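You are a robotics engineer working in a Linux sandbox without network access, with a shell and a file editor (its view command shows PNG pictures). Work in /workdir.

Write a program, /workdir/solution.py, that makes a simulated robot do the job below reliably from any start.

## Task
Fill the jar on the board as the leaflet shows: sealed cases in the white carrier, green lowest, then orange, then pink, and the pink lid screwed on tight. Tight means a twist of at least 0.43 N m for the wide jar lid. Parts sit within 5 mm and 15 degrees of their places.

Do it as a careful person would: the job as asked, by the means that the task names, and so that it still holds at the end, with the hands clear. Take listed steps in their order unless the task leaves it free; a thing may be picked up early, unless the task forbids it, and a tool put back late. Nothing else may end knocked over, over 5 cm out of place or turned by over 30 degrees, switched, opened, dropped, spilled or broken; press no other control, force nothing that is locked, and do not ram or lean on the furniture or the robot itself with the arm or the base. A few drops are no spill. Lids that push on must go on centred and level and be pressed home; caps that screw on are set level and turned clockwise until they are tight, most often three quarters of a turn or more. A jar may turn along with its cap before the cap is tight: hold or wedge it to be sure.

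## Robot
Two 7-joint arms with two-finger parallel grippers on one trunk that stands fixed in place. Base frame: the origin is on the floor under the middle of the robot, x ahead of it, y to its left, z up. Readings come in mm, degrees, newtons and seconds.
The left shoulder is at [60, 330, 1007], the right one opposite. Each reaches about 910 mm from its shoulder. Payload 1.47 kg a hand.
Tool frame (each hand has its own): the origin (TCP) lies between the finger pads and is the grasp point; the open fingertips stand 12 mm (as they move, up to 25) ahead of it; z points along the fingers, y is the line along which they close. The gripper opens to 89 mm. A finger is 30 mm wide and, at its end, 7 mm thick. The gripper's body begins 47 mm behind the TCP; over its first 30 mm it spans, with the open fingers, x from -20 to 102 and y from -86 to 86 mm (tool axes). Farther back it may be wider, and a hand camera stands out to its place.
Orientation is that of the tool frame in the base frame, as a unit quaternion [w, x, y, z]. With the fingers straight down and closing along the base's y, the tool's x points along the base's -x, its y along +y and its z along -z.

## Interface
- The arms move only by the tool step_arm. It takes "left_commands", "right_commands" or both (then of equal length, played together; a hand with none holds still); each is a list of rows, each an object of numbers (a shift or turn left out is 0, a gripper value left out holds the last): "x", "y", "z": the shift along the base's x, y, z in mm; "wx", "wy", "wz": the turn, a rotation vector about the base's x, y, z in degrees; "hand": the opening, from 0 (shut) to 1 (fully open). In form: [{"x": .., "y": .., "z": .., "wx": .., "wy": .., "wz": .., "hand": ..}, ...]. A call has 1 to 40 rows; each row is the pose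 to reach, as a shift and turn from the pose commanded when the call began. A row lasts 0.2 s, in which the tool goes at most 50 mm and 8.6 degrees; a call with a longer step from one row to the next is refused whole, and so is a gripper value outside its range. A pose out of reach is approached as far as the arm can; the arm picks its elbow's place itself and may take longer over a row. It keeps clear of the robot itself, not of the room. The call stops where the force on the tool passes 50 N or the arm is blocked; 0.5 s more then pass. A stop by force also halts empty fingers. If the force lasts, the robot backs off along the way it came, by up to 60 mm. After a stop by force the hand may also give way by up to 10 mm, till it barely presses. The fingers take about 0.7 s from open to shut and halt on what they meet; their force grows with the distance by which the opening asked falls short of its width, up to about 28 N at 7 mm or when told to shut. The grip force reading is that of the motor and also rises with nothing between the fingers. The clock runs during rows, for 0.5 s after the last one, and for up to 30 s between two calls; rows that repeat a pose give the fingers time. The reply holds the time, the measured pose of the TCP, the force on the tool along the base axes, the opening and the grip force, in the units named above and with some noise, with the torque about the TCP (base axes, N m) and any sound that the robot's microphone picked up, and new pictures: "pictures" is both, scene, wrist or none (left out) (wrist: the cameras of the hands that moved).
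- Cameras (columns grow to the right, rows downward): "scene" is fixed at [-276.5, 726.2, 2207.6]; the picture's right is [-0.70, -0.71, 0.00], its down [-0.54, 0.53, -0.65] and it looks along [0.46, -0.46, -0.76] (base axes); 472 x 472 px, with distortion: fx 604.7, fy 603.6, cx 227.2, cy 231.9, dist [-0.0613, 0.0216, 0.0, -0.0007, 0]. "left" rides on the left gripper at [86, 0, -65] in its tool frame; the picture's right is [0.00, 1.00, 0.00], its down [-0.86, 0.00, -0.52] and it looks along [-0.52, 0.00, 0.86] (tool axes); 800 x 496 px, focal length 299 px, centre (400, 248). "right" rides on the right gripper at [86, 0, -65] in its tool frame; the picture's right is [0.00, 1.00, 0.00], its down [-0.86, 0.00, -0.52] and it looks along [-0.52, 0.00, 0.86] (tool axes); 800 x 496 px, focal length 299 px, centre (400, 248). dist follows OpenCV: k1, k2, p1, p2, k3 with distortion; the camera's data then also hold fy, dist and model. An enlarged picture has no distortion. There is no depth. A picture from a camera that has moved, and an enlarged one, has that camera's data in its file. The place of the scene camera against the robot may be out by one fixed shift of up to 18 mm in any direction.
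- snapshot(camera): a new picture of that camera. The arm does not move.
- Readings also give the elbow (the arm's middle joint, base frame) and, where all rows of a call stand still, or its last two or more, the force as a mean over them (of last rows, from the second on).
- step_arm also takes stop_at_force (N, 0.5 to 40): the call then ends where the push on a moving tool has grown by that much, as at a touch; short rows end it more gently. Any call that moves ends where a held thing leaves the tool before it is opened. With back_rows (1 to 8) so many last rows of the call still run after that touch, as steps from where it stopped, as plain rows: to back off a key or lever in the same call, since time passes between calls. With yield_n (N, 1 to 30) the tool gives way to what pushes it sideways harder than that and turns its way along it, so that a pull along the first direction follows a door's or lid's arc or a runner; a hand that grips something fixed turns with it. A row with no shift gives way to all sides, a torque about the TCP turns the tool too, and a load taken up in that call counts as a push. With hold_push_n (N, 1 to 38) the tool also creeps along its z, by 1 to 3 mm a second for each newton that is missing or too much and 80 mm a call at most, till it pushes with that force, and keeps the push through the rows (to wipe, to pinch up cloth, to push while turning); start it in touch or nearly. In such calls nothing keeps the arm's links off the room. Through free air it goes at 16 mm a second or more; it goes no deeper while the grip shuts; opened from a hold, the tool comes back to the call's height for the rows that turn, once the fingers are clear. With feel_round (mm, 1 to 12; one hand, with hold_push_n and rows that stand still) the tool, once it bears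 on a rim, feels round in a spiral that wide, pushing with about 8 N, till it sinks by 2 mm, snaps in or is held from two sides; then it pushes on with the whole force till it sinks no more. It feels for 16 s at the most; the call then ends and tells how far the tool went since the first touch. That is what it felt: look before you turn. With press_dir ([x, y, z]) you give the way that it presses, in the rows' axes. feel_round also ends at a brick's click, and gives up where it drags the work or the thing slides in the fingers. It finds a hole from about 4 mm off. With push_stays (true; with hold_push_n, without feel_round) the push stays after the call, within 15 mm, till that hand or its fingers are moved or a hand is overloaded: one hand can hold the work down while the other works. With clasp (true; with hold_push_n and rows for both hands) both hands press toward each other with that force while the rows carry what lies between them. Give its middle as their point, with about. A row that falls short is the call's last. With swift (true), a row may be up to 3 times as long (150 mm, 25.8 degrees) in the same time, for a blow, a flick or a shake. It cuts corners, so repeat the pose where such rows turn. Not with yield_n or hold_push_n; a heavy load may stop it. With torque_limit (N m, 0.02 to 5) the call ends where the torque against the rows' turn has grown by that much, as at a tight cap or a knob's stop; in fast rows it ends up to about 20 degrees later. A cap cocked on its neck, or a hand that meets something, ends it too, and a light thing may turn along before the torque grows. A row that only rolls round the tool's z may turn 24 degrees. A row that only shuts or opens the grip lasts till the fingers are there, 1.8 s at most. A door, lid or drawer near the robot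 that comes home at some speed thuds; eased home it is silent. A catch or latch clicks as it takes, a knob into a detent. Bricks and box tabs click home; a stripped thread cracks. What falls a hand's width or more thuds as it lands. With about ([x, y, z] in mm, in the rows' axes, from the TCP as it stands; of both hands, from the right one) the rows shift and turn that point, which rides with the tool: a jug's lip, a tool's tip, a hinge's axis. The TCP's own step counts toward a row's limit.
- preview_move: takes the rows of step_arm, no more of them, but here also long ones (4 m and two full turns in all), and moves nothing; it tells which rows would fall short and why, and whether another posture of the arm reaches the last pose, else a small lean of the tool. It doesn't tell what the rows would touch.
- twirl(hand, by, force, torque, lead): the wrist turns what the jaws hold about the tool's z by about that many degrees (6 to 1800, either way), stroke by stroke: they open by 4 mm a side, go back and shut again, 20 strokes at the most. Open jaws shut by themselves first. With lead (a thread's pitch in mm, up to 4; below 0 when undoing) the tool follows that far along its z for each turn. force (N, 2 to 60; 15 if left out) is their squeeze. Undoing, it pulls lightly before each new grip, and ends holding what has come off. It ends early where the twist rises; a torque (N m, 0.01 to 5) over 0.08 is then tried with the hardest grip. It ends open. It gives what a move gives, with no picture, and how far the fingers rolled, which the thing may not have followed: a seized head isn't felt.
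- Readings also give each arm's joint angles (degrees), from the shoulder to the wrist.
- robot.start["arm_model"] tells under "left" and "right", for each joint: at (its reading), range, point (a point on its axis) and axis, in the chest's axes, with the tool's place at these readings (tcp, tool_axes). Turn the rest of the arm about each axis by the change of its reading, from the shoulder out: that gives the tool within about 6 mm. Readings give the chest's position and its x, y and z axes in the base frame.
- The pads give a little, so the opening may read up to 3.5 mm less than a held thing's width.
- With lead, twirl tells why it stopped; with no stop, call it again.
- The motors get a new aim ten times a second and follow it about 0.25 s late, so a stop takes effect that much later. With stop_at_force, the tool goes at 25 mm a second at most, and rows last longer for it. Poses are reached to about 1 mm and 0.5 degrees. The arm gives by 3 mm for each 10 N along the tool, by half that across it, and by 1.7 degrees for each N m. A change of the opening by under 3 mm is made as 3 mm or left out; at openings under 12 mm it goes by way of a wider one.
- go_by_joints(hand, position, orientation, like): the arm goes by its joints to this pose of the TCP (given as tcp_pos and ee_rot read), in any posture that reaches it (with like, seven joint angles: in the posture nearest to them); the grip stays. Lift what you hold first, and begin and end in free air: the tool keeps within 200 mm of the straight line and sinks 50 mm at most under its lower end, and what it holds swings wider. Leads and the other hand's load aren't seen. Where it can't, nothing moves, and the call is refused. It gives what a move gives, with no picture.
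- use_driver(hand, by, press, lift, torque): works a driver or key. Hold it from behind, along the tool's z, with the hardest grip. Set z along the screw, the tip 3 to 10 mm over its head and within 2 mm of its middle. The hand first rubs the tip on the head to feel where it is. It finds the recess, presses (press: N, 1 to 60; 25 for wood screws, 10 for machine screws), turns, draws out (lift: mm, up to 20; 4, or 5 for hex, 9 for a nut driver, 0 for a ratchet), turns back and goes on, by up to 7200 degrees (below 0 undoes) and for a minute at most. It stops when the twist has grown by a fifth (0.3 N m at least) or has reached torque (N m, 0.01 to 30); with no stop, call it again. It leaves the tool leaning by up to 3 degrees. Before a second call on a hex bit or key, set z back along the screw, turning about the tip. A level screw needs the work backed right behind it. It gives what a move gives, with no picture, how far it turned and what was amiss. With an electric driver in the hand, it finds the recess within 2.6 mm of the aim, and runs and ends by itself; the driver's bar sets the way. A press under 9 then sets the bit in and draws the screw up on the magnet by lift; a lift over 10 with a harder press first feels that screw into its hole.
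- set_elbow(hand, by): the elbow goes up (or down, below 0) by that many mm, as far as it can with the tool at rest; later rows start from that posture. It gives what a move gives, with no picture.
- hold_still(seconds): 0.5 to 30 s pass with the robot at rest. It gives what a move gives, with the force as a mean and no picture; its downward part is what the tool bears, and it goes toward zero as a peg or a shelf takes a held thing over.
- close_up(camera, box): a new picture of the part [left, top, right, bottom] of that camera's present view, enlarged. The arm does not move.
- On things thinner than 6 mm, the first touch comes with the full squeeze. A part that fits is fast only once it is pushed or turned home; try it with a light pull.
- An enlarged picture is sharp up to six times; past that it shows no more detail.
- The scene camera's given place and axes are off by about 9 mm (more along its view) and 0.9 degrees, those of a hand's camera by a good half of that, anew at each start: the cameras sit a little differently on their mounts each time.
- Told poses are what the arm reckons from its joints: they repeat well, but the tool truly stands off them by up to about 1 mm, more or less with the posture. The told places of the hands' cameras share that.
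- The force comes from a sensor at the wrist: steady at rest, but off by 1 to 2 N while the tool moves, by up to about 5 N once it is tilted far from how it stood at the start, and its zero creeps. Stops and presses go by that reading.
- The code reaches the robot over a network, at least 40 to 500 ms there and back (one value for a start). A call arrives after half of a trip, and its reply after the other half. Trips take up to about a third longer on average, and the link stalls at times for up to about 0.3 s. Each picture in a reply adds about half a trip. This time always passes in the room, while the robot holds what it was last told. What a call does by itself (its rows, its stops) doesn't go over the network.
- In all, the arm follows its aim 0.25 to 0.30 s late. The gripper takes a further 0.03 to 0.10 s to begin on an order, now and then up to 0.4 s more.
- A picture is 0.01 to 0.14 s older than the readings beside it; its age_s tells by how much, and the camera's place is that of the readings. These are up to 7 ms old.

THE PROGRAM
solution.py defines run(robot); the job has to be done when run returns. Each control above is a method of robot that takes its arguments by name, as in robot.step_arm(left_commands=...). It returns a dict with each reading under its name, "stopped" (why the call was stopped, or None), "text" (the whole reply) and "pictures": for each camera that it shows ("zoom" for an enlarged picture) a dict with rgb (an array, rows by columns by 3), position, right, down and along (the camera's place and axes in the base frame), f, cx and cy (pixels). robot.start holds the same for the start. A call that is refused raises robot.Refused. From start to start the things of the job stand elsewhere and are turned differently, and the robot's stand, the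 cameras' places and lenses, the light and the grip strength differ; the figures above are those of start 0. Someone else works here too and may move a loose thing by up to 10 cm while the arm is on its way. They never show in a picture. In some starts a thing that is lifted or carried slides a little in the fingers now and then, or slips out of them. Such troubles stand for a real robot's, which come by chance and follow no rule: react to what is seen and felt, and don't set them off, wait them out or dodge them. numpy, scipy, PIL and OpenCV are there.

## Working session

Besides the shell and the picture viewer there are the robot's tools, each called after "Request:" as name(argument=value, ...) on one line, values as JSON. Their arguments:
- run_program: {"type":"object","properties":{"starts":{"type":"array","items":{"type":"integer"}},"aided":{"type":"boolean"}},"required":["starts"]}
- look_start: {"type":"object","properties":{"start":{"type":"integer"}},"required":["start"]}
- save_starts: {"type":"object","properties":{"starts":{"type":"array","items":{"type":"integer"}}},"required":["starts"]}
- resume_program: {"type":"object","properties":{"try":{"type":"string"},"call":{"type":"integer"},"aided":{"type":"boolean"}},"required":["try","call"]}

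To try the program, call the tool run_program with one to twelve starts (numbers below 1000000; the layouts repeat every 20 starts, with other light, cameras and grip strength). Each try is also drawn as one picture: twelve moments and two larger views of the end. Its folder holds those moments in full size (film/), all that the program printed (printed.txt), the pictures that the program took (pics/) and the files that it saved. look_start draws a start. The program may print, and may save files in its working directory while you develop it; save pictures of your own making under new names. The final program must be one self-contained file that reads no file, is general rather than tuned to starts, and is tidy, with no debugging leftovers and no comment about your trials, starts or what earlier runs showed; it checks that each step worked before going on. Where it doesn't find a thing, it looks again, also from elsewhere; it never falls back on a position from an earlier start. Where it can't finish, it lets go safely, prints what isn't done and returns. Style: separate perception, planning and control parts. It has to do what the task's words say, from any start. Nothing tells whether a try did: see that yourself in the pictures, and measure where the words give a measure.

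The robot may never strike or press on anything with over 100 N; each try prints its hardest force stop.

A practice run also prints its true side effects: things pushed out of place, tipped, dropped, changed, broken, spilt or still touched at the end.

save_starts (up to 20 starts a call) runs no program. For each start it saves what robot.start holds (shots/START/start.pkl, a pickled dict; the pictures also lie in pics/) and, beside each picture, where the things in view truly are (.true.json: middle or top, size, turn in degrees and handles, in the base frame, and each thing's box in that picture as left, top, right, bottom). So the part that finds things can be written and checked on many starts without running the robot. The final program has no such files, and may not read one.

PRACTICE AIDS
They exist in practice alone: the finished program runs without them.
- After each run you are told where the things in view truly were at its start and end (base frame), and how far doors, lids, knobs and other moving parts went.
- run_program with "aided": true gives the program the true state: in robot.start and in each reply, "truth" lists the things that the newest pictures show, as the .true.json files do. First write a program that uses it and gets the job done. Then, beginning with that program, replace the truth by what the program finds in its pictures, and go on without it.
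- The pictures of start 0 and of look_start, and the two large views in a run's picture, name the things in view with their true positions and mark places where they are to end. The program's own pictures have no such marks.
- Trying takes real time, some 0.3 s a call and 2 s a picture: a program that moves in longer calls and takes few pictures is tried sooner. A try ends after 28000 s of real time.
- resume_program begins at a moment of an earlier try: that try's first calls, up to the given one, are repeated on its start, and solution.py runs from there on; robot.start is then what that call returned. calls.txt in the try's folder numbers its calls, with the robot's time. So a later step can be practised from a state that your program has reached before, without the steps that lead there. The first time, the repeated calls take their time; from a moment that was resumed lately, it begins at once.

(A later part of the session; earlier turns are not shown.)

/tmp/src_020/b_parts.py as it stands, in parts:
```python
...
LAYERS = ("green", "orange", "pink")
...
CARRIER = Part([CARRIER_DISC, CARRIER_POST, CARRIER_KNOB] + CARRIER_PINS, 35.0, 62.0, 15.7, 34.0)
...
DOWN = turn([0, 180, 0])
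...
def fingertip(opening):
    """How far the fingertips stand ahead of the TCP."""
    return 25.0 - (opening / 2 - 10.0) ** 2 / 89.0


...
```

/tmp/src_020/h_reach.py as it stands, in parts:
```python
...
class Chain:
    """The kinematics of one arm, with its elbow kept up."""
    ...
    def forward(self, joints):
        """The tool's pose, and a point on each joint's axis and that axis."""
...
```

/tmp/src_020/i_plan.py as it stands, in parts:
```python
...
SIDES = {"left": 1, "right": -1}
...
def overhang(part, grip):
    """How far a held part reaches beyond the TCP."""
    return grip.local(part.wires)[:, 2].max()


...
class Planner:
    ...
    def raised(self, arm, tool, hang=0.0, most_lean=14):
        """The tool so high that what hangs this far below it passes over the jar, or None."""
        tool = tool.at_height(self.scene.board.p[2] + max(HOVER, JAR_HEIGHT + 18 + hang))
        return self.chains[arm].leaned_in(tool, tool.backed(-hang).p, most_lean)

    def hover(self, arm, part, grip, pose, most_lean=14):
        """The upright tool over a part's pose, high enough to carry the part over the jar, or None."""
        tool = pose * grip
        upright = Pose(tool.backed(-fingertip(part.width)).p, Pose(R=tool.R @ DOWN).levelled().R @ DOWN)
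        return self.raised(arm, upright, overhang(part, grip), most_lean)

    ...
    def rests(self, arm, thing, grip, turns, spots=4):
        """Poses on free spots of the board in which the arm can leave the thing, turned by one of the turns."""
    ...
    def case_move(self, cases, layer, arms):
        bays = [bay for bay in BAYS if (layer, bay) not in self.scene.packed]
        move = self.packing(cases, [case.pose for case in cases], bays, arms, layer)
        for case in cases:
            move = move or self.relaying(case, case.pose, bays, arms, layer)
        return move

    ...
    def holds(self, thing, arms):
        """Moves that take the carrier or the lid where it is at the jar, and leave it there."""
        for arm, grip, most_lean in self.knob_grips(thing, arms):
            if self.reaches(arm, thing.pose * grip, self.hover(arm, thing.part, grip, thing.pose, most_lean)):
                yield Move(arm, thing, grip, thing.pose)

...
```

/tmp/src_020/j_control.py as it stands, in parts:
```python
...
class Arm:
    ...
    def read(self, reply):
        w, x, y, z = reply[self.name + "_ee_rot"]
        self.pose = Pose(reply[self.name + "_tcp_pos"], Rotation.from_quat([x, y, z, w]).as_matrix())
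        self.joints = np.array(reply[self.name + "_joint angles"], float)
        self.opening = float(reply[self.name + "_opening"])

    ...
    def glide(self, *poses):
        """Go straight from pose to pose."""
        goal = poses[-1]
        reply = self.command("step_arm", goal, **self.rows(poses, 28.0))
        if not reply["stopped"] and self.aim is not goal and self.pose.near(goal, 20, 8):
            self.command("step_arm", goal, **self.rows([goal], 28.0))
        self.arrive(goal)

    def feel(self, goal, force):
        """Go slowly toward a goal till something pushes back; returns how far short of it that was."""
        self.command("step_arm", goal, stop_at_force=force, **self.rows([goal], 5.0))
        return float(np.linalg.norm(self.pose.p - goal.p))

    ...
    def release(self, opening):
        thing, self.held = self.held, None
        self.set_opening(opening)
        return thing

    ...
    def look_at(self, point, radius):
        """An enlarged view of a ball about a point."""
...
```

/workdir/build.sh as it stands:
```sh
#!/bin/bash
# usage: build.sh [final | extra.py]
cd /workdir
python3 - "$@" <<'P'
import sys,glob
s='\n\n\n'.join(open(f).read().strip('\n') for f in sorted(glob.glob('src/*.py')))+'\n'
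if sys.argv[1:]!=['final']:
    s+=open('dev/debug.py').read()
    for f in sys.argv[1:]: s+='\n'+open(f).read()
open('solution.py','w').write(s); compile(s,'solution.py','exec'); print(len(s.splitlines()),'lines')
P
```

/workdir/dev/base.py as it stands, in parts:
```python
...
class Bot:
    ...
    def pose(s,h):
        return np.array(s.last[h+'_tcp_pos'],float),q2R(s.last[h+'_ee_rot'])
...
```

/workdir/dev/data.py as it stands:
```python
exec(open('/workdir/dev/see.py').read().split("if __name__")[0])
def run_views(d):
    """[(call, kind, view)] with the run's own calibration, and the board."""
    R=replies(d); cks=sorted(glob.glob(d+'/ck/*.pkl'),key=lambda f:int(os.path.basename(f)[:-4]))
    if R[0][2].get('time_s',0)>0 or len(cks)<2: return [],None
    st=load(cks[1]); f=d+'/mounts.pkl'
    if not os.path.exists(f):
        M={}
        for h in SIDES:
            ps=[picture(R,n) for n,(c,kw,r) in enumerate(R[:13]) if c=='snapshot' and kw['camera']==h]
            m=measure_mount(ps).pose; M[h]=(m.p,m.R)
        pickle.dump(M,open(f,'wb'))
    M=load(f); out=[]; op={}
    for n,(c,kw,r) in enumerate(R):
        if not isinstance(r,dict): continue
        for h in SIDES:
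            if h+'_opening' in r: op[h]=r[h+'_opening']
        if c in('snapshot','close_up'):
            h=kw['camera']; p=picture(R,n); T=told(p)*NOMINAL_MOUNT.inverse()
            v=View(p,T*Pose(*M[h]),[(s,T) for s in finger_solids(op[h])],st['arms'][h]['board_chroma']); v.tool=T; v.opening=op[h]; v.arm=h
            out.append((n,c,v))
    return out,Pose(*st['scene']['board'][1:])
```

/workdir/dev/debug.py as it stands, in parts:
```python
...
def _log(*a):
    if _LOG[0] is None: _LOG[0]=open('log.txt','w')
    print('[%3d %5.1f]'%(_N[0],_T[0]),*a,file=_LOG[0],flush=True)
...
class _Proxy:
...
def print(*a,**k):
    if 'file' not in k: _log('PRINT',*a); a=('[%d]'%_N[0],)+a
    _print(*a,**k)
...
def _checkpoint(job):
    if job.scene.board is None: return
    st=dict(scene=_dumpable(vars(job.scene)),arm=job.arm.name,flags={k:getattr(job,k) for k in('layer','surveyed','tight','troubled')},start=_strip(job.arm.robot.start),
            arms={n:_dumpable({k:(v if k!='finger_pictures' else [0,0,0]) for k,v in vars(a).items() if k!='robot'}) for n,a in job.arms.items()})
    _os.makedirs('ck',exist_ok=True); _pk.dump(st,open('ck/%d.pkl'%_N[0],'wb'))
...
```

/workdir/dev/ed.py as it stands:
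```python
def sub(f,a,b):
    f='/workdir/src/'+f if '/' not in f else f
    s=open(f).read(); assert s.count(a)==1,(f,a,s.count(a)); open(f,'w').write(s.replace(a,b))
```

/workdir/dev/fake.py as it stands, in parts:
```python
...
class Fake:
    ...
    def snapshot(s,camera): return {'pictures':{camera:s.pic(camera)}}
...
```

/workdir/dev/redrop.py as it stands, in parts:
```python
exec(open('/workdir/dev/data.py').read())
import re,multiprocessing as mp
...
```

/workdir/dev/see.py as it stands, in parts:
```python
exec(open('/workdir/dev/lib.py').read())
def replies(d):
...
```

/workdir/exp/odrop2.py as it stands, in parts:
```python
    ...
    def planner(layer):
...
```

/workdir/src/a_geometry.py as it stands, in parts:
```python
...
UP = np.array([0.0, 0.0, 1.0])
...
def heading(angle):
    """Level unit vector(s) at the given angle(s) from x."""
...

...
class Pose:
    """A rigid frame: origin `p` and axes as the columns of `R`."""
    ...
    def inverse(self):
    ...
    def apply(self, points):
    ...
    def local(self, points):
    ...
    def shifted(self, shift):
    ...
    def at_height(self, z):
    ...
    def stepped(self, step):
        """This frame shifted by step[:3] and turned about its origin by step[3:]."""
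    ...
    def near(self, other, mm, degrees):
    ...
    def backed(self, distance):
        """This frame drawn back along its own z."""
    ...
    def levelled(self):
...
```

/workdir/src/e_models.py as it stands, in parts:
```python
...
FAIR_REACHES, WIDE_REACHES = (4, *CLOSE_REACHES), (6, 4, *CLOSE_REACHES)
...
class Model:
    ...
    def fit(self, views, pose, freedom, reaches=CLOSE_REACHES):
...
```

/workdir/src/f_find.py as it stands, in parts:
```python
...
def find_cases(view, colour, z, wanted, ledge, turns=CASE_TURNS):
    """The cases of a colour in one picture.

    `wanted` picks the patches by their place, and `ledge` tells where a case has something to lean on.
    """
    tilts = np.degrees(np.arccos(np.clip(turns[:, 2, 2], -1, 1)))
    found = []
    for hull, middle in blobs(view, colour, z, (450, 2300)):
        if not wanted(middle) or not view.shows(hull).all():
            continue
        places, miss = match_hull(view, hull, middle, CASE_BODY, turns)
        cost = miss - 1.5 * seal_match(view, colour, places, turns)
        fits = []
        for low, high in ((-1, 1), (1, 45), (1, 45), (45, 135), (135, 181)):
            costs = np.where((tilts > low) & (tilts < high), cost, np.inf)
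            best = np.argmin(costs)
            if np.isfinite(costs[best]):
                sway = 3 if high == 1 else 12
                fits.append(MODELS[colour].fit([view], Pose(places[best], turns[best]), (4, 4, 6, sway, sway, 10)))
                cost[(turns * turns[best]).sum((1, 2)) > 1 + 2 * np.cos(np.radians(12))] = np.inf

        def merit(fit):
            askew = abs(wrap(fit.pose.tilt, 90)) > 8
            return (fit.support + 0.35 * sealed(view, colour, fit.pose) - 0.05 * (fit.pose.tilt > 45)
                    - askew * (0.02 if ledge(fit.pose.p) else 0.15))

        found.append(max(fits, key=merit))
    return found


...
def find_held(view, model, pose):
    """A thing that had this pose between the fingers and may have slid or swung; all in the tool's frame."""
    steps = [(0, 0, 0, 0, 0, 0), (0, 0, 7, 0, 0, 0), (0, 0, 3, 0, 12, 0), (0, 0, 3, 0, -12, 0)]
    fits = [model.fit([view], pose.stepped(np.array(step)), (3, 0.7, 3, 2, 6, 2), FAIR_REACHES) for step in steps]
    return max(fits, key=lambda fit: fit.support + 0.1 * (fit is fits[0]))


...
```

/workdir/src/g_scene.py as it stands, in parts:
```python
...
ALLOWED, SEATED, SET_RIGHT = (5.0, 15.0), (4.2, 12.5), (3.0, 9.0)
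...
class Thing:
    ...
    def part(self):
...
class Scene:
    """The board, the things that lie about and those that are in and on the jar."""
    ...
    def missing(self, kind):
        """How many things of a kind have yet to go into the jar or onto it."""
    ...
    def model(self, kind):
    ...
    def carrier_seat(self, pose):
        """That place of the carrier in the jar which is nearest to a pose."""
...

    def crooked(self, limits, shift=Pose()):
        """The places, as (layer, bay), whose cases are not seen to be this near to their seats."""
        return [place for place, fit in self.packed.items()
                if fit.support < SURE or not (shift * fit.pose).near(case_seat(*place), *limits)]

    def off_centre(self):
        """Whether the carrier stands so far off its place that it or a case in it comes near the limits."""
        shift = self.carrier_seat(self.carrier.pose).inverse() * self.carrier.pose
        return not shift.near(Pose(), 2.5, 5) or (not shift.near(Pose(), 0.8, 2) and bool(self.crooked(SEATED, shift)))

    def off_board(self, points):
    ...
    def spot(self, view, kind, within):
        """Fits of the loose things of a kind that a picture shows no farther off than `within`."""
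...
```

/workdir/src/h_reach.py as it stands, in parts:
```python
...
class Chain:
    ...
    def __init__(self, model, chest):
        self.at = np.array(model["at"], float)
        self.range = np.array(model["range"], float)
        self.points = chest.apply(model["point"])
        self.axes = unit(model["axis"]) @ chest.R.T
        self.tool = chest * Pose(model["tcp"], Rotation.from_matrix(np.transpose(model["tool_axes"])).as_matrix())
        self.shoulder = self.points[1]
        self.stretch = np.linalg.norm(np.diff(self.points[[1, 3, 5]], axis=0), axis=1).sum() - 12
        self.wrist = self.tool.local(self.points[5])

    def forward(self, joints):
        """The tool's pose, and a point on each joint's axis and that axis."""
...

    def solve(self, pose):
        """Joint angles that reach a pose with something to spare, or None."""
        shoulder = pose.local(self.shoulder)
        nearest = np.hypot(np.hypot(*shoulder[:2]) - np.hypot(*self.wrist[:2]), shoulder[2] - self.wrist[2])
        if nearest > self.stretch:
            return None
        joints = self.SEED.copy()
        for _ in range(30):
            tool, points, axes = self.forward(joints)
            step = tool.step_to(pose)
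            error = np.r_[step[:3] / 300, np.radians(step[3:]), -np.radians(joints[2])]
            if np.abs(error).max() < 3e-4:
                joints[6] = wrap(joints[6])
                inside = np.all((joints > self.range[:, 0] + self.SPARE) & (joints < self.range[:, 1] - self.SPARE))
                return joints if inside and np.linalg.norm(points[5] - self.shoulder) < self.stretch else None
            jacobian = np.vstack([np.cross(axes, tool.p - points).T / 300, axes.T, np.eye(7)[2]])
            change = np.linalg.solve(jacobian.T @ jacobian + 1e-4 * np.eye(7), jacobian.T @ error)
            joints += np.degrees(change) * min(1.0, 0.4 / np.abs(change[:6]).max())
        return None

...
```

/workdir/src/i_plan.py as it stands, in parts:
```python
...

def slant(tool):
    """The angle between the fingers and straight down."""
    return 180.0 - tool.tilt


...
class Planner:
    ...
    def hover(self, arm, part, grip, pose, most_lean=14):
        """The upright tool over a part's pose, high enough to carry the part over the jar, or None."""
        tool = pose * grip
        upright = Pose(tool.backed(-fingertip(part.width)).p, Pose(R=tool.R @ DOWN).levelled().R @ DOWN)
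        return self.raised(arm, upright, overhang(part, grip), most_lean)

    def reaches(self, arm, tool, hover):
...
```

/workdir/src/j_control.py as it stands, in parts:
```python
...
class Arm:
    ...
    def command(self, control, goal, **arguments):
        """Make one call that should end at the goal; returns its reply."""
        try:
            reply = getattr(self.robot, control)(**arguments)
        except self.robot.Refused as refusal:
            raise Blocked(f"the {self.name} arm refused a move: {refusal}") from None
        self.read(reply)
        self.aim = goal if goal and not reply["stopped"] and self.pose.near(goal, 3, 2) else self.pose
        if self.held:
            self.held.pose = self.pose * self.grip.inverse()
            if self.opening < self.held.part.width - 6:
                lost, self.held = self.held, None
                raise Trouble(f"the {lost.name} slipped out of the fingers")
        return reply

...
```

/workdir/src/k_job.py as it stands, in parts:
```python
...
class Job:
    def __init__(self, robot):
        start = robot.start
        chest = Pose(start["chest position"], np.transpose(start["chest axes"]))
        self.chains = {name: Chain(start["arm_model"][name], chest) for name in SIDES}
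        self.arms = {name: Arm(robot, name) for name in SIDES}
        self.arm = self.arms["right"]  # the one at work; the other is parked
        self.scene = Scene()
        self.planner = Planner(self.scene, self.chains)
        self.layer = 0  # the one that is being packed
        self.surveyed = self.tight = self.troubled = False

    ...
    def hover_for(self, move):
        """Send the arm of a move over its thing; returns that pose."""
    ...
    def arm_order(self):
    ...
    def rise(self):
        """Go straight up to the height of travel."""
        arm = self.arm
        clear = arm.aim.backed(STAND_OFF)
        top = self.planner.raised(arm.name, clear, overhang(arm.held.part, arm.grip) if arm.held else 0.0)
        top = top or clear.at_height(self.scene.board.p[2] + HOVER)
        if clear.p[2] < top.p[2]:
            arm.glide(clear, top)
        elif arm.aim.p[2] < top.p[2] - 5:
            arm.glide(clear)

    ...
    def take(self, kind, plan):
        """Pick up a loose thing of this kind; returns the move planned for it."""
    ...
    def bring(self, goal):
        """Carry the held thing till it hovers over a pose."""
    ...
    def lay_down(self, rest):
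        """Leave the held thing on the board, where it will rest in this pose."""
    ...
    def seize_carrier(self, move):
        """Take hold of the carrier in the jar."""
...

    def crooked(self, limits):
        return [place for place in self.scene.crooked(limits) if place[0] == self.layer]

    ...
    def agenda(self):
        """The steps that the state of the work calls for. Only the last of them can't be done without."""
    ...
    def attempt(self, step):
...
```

View /tmp/a.png

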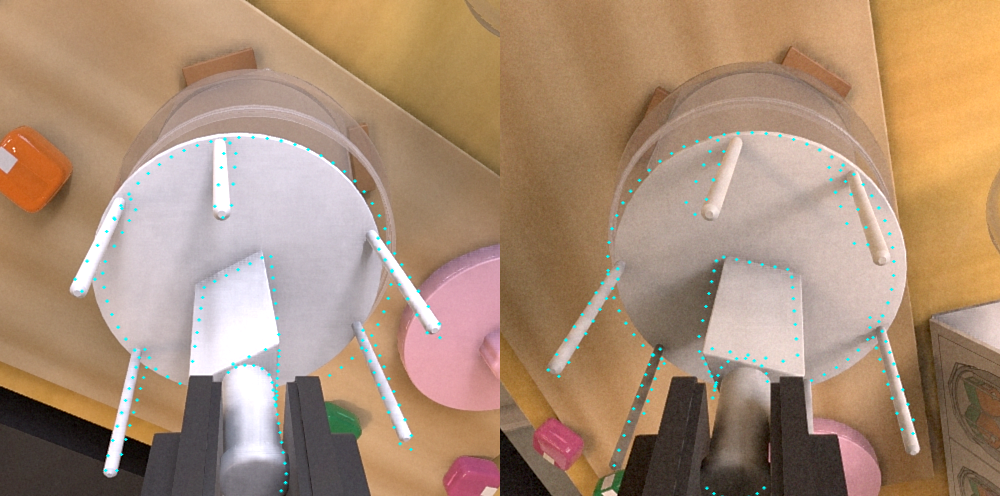

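```bash
cd /workdir; ls runs/024_start513; for s in 510 512 513 514 516 517 503; do echo == $s; grep -E "CARRIER|centre_carrier|fit_jar|find_lid_on_jar" runs/024_start$s/log.txt | cut -c1-120 | tail -9; done
```

```text
calls.txt
ck
film
film.png
log.txt
mounts.pkl
pics
printed.txt
replies.pkl
solution.py
== 510
[ 59 119.1]    CARRIER [-0.4  0.5 -0.5] yaw -0.3 tilt 0.0 
[193 329.5]    fit_jar sup 0.57 [485.4  10.  758.6] yaw -0.4 tilt 0.0
[193 329.5]    CARRIER [0.9 0.3 0.8] yaw -0.2 tilt 0.0 
[238 414.0]    find_lid_on_jar sup 0.14 [ 1.8 -2.1 86.4] yaw -0.0 tilt 11.8
[238 414.0]    fit_jar sup 0.56 [485.3   9.8 758.3] yaw -0.2 tilt 0.0
[238 414.0]    CARRIER [0.8 0.1 0.3] yaw -0.2 tilt 0.0 
[250 443.0]    fit_jar sup 0.51 [485.3   9.8 758.4] yaw -0.3 tilt 0.0
[254 447.7]    find_lid_on_jar sup 0.54 [ 0.1 -1.2 89.8] yaw 0.0 tilt 0.3
[257 491.5]    find_lid_on_jar sup 0.67 [ 1.6 -0.9 85.9] yaw -0.0 tilt 0.2
== 512
[ 29  57.9]    CARRIER [-0.9 -1.2 -0.1] yaw -0.1 tilt 0.0 
[ 56 106.9]    fit_jar sup 0.62 [488.   11.4 760.7] yaw -0.2 tilt 0.0
[ 56 106.9]    CARRIER [-0.9 -1.2 -0.1] yaw -0.1 tilt 0.0 
[198 343.1]    find_lid_on_jar sup 0.21 [-6.1 -3.6 85.2] yaw 0.0 tilt 6.0
[198 343.1]    fit_jar sup 0.41 [487.4  11.2 760.3] yaw 0.3 tilt 0.0
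[198 343.1]    CARRIER [-0.6 -0.6  0.6] yaw -0.3 tilt 0.0 
[209 367.5]    fit_jar sup 0.47 [487.   10.2 760.3] yaw -0.0 tilt 0.0
[213 372.0]    find_lid_on_jar sup 0.59 [-0.3  0.  88.9] yaw -0.0 tilt 0.1
[216 390.9]    find_lid_on_jar sup 0.60 [-0.6 -1.1 85.4] yaw 0.0 tilt 0.2
== 513
[ 34  83.8]    fit_jar sup 0.24 [536.3 -40.  760.4] yaw -0.6 tilt 0.0
[ 40  95.1]    fit_jar sup 0.58 [537.1 -41.3 759.7] yaw -0.4 tilt 0.0
[ 40  95.1]    CARRIER [-1.7 -1.5  0.7] yaw 0.1 tilt 0.0 
[198 374.9]    find_lid_on_jar sup 0.31 [-6.5  2.6 86.2] yaw -0.0 tilt 7.8
[198 374.9]    fit_jar sup 0.53 [538.2 -41.3 759.7] yaw -0.1 tilt 0.0
[198 374.9]    CARRIER [-1.5 -1.3  0.4] yaw -0.2 tilt 0.0 
[210 404.3]    fit_jar sup 0.41 [537.4 -39.9 759.7] yaw -0.0 tilt 0.0
[214 409.1]    find_lid_on_jar sup 0.51 [-0.3 -0.  88.9] yaw 0.0 tilt 0.3
[217 445.1]    find_lid_on_jar sup 0.72 [-0.7  0.6 84.9] yaw -0.0 tilt 0.1
== 514
[165 282.2]    fit_jar sup 0.26 [438.   59.3 760.4] yaw -0.0 tilt 0.0
[171 292.9]    fit_jar sup 0.49 [438.4  59.3 760.4] yaw 0.2 tilt 0.0
[171 292.9]    CARRIER [-1.1  0.6  0.4] yaw 0.2 tilt 0.0 
[278 462.4]    find_lid_on_jar sup 0.24 [-6.7 -1.8 85.8] yaw -0.0 tilt 8.2
[278 462.4]    fit_jar sup 0.40 [439.   60.  760.4] yaw 0.3 tilt 0.0
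[278 462.4]    CARRIER [-1.4  0.5  0.3] yaw 0.0 tilt 0.0 
[289 483.6]    fit_jar sup 0.39 [438.6  59.5 760.4] yaw 0.5 tilt 0.0
[293 487.3]    find_lid_on_jar sup 0.54 [-0.2  1.2 89. ] yaw -0.0 tilt 0.1
[296 505.9]    find_lid_on_jar sup 0.56 [-0.5  0.  85.4] yaw 0.0 tilt 0.1
== 516
[ 23  44.0]    fit_jar sup 0.38 [436.5 -39.8 760.6] yaw 0.3 tilt 0.0
[ 29  59.9]    fit_jar sup 0.52 [436.7 -39.6 760.6] yaw 0.3 tilt 0.0
[ 29  59.9]    CARRIER [-1.2  0.6  0.2] yaw 0.1 tilt 0.0 
[186 299.4]    find_lid_on_jar sup 0.25 [-6.2 -2.8 86. ] yaw -0.0 tilt 8.4
[186 299.4]    fit_jar sup 0.40 [438.2 -39.9 760.8] yaw 0.5 tilt 0.0
[186 299.4]    CARRIER [-1.3  0.8  0.1] yaw -1.3 tilt 0.0 
[198 318.2]    fit_jar sup 0.39 [437.  -40.2 761. ] yaw -0.0 tilt 0.0
[202 322.9]    find_lid_on_jar sup 0.53 [-0.6  0.1 88.2] yaw -0.0 tilt 0.3
[205 342.0]    find_lid_on_jar sup 0.58 [-0.3 -0.5 84.4] yaw 0.0 tilt 0.1
== 517
[ 29  53.6]    CARRIER [-1.3  0.6 -0.5] yaw 0.1 tilt 0.0 
[ 74 121.5]    fit_jar sup 0.49 [487.9  60.3 760.5] yaw 0.1 tilt 0.0
[ 74 121.5]    CARRIER [-1.1  1.2  0.2] yaw 0.5 tilt 0.0 
[215 339.7]    find_lid_on_jar sup 0.26 [-5.9 -2.9 85.2] yaw -0.0 tilt 7.6
[215 339.7]    fit_jar sup 0.44 [488.7  60.4 760.6] yaw 0.5 tilt 0.0
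[215 339.7]    CARRIER [-1.   1.2  0.3] yaw -0.3 tilt 0.0 
[227 367.6]    fit_jar sup 0.38 [489.1  59.7 760.4] yaw 0.8 tilt 0.0
[231 371.3]    find_lid_on_jar sup 0.54 [-1.1 -0.4 88.1] yaw 0.0 tilt 0.0
[234 390.6]    find_lid_on_jar sup 0.68 [-0.9 -0.7 84.9] yaw -0.0 tilt 0.1
== 503
[201 407.3]    CARRIER [0.3 0.7 0.2] yaw 0.4 tilt 0.0 
[215 435.3]    fit_jar sup 0.48 [487.1  58.4 759.4] yaw 0.3 tilt 0.0
[215 435.3]    CARRIER [0.5 0.7 0.3] yaw 0.2 tilt 0.0 
[309 621.0]    find_lid_on_jar sup 0.27 [-2.5  1.  83. ] yaw -0.0 tilt 3.9
[309 621.0]    fit_jar sup 0.53 [488.7  58.9 759.7] yaw -0.1 tilt 0.0
[309 621.0]    CARRIER [ 0.2  0.4 -0.2] yaw 0.6 tilt 0.0 
[320 639.9]    fit_jar sup 0.60 [488.7  59.6 759.7] yaw -0.1 tilt 0.0
[324 645.6]    find_lid_on_jar sup 0.55 [-0.1 -0.2 89.4] yaw 0.0 tilt 0.3
[327 681.7]    find_lid_on_jar sup 0.68 [ 0.6  0.5 85.3] yaw 0.0 tilt 0.3
```

```bash
cd /workdir; cp -r src /tmp/src_024; cat > /tmp/e.py <<'E'
exec(open('/workdir/dev/ed.py').read())
sub('f_find.py','''        for low, high in ((-1, 1), (1, 45), (1, 45), (45, 135), (135, 181)):
            costs = np.where((tilts > low) & (tilts < high), cost, np.inf)
            best = np.argmin(costs)
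            if np.isfinite(costs[best]):
                sway = 3 if high == 1 else 12
''','''        for low, high in ((-1, 1), (1, 45), (1, 45), (89, 91), (135, 179), (179, 181)):
            costs = np.where((tilts > low) & (tilts < high), cost, np.inf)
            best = np.argmin(costs)
            if np.isfinite(costs[best]):
                sway = 12 if high - low > 2 else 3
''')
sub('f_find.py','''    fits = [model.fit([view], pose.stepped(np.array(step)), (3, 0.7, 3, 2, 6, 2), FAIR_REACHES) for step in steps]
''','''    freedom = (3, 0.03 * pose.p[2], 3, 3, 6, 3)
    fits = [model.fit([view], pose.stepped(np.array(step)), freedom, FAIR_REACHES) for step in steps]
''')
sub('h_reach.py','''        self.wrist = self.tool.local(self.points[5])
''','''        self.wrist = self.tool.local(self.points[5])
        self.uprights = np.array([chest.p, self.shoulder * [1, -1, 1]])[:, :2]  # the trunk and the other arm's stand
''')
sub('h_reach.py','''                inside = np.all((joints > self.range[:, 0] + self.SPARE) & (joints < self.range[:, 1] - self.SPARE))
                return joints if inside and np.linalg.norm(points[5] - self.shoulder) < self.stretch else None
''','''                return joints if self.at_ease(joints, points[5]) else None
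''')
sub('h_reach.py','''    def solve(self, pose):
''','''    def at_ease(self, joints, wrist):
        return (np.all((joints > self.range[:, 0] + self.SPARE) & (joints < self.range[:, 1] - self.SPARE))
                and np.linalg.norm(wrist - self.shoulder) < self.stretch
                and np.linalg.norm(self.uprights - wrist[:2], axis=1).min() > 190)

    def solve(self, pose):
''')
sub('j_control.py','''                lost, self.held = self.held, None
                raise''','''                lost = self.release(self.held.part.width + 4.5)  # lest the fingers keep hold of something else
                raise''')
sub('g_scene.py','''        shift = self.carrier_seat(self.carrier.pose).inverse() * self.carrier.pose
        return not shift.near(Pose(), 2.5, 5) or (not shift.near(Pose(), 0.8, 2) and bool(self.crooked(SEATED, shift)))
''','''        return not self.carrier.pose.near(self.carrier_seat(self.carrier.pose), 1.2, 2.5)
''')
sub('g_scene.py','''        """Whether the carrier stands so far off its place that it or a case in it comes near the limits."""
''','')
sub('g_scene.py','''    def crooked(self, limits, shift=Pose()):''','''    def crooked(self, limits):''')
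sub('g_scene.py','''not (shift * fit.pose).near(''','''not fit.pose.near(''')
sub('i_plan.py','''def slant(tool):''','''def upright(tool):
    """The tool at the same place, with its fingers straight down."""
    return Pose(tool.p, Pose(R=tool.R @ DOWN).levelled().R @ DOWN)


def slant(tool):''')
sub('i_plan.py','''        tool = pose * grip
        upright = Pose(tool.backed(-fingertip(part.width)).p, Pose(R=tool.R @ DOWN).levelled().R @ DOWN)
        return self.raised(arm, upright, overhang(part, grip), most_lean)
''','''        tips = (pose * grip).backed(-fingertip(part.width))
        return self.raised(arm, upright(tips), overhang(part, grip), most_lean)
''')
sub('k_job.py','''        top = self.planner.raised(arm.name, clear, overhang(arm.held.part, arm.grip) if arm.held else 0.0)
''','''        hang = overhang(arm.held.part, arm.grip) if arm.held else 0.0
        top = self.planner.raised(arm.name, upright(clear) if slant(clear) > 8 else clear, hang)
''')
E
python3 /tmp/e.py; cat > /tmp/t2.py <<'E'
exec(open('/workdir/dev/data.py').read())
V,board=run_views('runs/024_start518')
sc=Scene(); sc.board=board
for n,c,v in V:
    if n in(85,88,89,102,105,106,119,120):
        for f in sc.spot(v,'green',260 if n not in(85,102) else 1e9): print(n,'%.2f'%f.support,f.pose.p,'yaw %.0f tilt %.0f'%(f.pose.yaw,f.pose.tilt))
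R=replies('runs/024_start509'); s=R[0][2]
chest=Pose(s["chest position"], np.transpose(s["chest axes"]))
ch=Chain(s['arm_model']['right'],chest)
for n in(213,217,218): print(ch.forward(np.array(R[n][2]['right_joint angles']))[1][[3,5]], R[n][2]['text'][:200].replace('\n',';') if n==217 else '')
E
python3 /tmp/t2.py; python3 dev/see.py 511:149 515:61 c2 s1; grep -n "close_up" runs/024_start515/calls.txt | sed -n 8,14p | cut -c1-100
```

```text
85 0.45 [528.11 -49.29 751.71] yaw 27 tilt 1
88 0.75 [520.65 -49.77 765.78] yaw 97 tilt 179
89 0.66 [521.09 -50.73 768.44] yaw -125 tilt 180
102 0.58 [525.71 -50.04 756.84] yaw 24 tilt 10
105 0.77 [520.56 -49.95 765.9 ] yaw 104 tilt 179
106 0.64 [520.97 -50.75 768.18] yaw -69 tilt 180
119 0.75 [520.6  -49.94 766.05] yaw 49 tilt 180
120 0.65 [520.95 -50.77 768.39] yaw -87 tilt 180
[[ 106.69 -183.74 1262.05]
 [ 203.5   141.58 1172.19]] 
[[  86.2  -163.69 1252.52]
 [ 147.31  134.5  1077.5 ]] time_s: 368.1;left_tcp_pos: [280.1, 390.3, 1280.0];left_ee_rot: [0.0, -0.612, 0.791, 0.0];left_ft_force: [-0.4, -0.2, 0.2];left_ft_torque: [0.03, -0.05, 0.0];left_opening: 38.8;left_grip_force: 0.1;le
[[  84.85 -167.83 1255.41]
 [ 144.17  134.07 1086.24]] 
42:42 92.6 s close_up
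47:47 100.7 s close_up
51:51 107.2 s close_up
53:53 110.1 s close_up
61:61 124.4 s close_up
66:66 142.7 s close_up
68:68 145.2 s close_up
```

View /tmp/a.png

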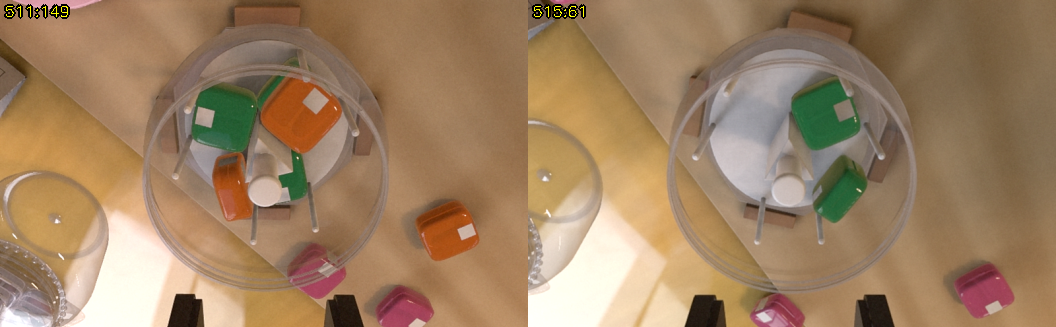

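```bash
cd /workdir; cat > /tmp/t2.py <<'E'
exec(open('/workdir/dev/data.py').read())
R=replies('runs/024_start509')
print(R[217][2]['text'][-420:]); print(R[218][2]['text'][-300:])
# forearm distance from the trunk's axis over all calls of run 024
for d in sorted(glob.glob('runs/024_*')):
    R=replies(d); s=R[0][2]; chest=Pose(s["chest position"], np.transpose(s["chest axes"]))
    out=[]
    for h in SIDES:
        ch=Chain(s['arm_model'][h],chest); m=[]
        for n,(c,kw,r) in enumerate(R):
            if isinstance(r,dict) and h+'_joint angles' in r:
                e,w=ch.forward(np.array(r[h+'_joint angles']))[1][[3,5]]
                m.append((round(np.linalg.norm(np.linspace(e,w,20)[:,:2],axis=1).min()),n))
        out.append(min(m))
    print(d,out)
E
python3 /tmp/t2.py
```

```text
grip_force: 0.1
right_joint angles: [82.0, 24.3, -3.1, 108.4, -20.6, 45.6, 140.1]
right_elbow: [86.3, -164.0, 1252.9]
right hand out of reach, approached as far as the arm can: row 5 (row 5: the arm would meet the other arm; short by 4.0 mm and 1.0 degrees)
right joints allow a turn about the tool's z of: [40.0, -80.0]
chest position: [0.0, -0.0, 1007.1]
chest axes: [[1.0, 0.0, 0.0], [0.0, 1.0, 0.0], [0.0, 0.0, 1.0]]
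ght hand out of reach, approached as far as the arm can: row 1 (row 1: the arm would meet the other arm; short by 7.0 mm and 0.0 degrees)
right joints allow a turn about the tool's z of: [40.0, -10.0]
chest position: [0.0, -0.0, 1007.1]
chest axes: [[1.0, 0.0, 0.0], [0.0, 1.0, 0.0], [0.0, 0.0, 1.0]]
runs/024_start503 [(219, 267), (127, 238)]
runs/024_start509 [(122, 152), (116, 218)]
runs/024_start510 [(191, 94), (260, 184)]
runs/024_start511 [(299, 100), (307, 119)]
runs/024_start512 [(151, 132), (235, 47)]
runs/024_start513 [(262, 24), (178, 114)]
runs/024_start514 [(250, 126), (144, 65)]
runs/024_start515 [(300, 134), (254, 48)]
runs/024_start516 [(178, 123), (138, 34)]
runs/024_start517 [(153, 149), (215, 30)]
runs/024_start518 [(171, 69), (249, 13)]
runs/024_start519 [(279, 71), (223, 41)]
```

```bash
cd /workdir; cat > /tmp/e.py <<'E'
exec(open('/workdir/dev/ed.py').read())
sub('h_reach.py','''        self.uprights = np.array([chest.p, self.shoulder * [1, -1, 1]])[:, :2]  # the trunk and the other arm's stand
''','')
sub('h_reach.py','''                and np.linalg.norm(self.uprights - wrist[:2], axis=1).min() > 190)
''','''                and np.linalg.norm(wrist[:2] - self.shoulder[:2] * [1, -1]) > 245)
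''')
sub('h_reach.py','''    def at_ease(self, joints, wrist):
''','''    def at_ease(self, joints, wrist):
        """Whether the arm keeps off its limits and off the other arm's shoulder."""
''')
E
python3 /tmp/e.py
cat > exp/drop.py <<'E'
def _truth(robot,tag):
    r=robot.snapshot(camera='scene') if False else _LAST[0]
    for t in (r.get('truth') or {}).get('things',r.get('truth') or []) if isinstance(r.get('truth'),dict) else (r.get('truth') or []):
        _log('   TRUTH',tag,t.get('name'),t.get('centre'),t.get('size'),t.get('turn'),{k:v for k,v in t.items() if k not in('name','centre','size','turn','box')})
_LAST=[None]
_ga=_Proxy.__getattr__
def _ga2(s,name):
    fn=_ga(s,name)
    def call(**kw):
        r=fn(**kw); _LAST[0]=r; return r
    return call
_Proxy.__getattr__=_ga2
def RESUME(robot):
    job=Job(_Proxy(robot,robot.start)); scene=job.scene
    rng=np.random.default_rng(int(abs(robot.start['left_tcp_pos'][0])*10)+int(robot.start['pictures']['scene']['rgb'].sum()))
    k=int(rng.choice([0,1,2,2,3,4,5,5,6,7,8]))
    while len(scene.packed)<k or not scene.carrier or job.troubled:
        job.attempt(job.agenda()[0])
        if _N[0]>300: return
    job.layer,colour=next((l,c) for l,c in enumerate(LAYERS) if scene.missing(c))
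    while True:
        move=job.take(colour,lambda cases: job.planner.case_move(cases,job.layer,job.arm_order()))
        if move.bay is not None: break
        job.lay_down(move.goal)
    arm=job.arm; hover=job.bring(move.goal)
    off=heading(rng.uniform(0,360))*44*np.sqrt(rng.uniform(0.02,1))
    goal=hover.shifted(scene.board.p*[1,1,0]+off-move.goal.p*[1,1,0]).stepped(np.r_[0,0,0,0,0,rng.uniform(-40,40)])
    try: arm.glide(goal)
    except Trouble as t: print(t)
    print('drop',k,colour,off)
    arm.release(45); arm.robot.hold_still(seconds=0.5)
    m=next(job.planner.holds(scene.carrier,job.arm_order())); job.hover_for(m); arm=job.arm
    arm.look_at(scene.board.apply(60*UP),85); _truth(robot,'in'); print('in jar',_N[0]); _checkpoint(job)
    rest=next(job.planner.rests(m.arm,m.thing,m.grip,[np.eye(3)]))
    job.seize_carrier(m)
    top=job.planner.hover(m.arm,CARRIER,m.grip,m.thing.pose)
    print('short',arm.feel(arm.aim.at_height(top.p[2]),6)); arm.look_at(scene.board.apply(90*UP),100); _truth(robot,'up'); print('up',_N[0])
    job.lay_down(rest)
    arm.look_at(rest.apply(30*UP),85); _truth(robot,'out'); print('out',_N[0]); _checkpoint(job)
E
./build.sh exp/drop.py
```

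```text
2062 lines
```

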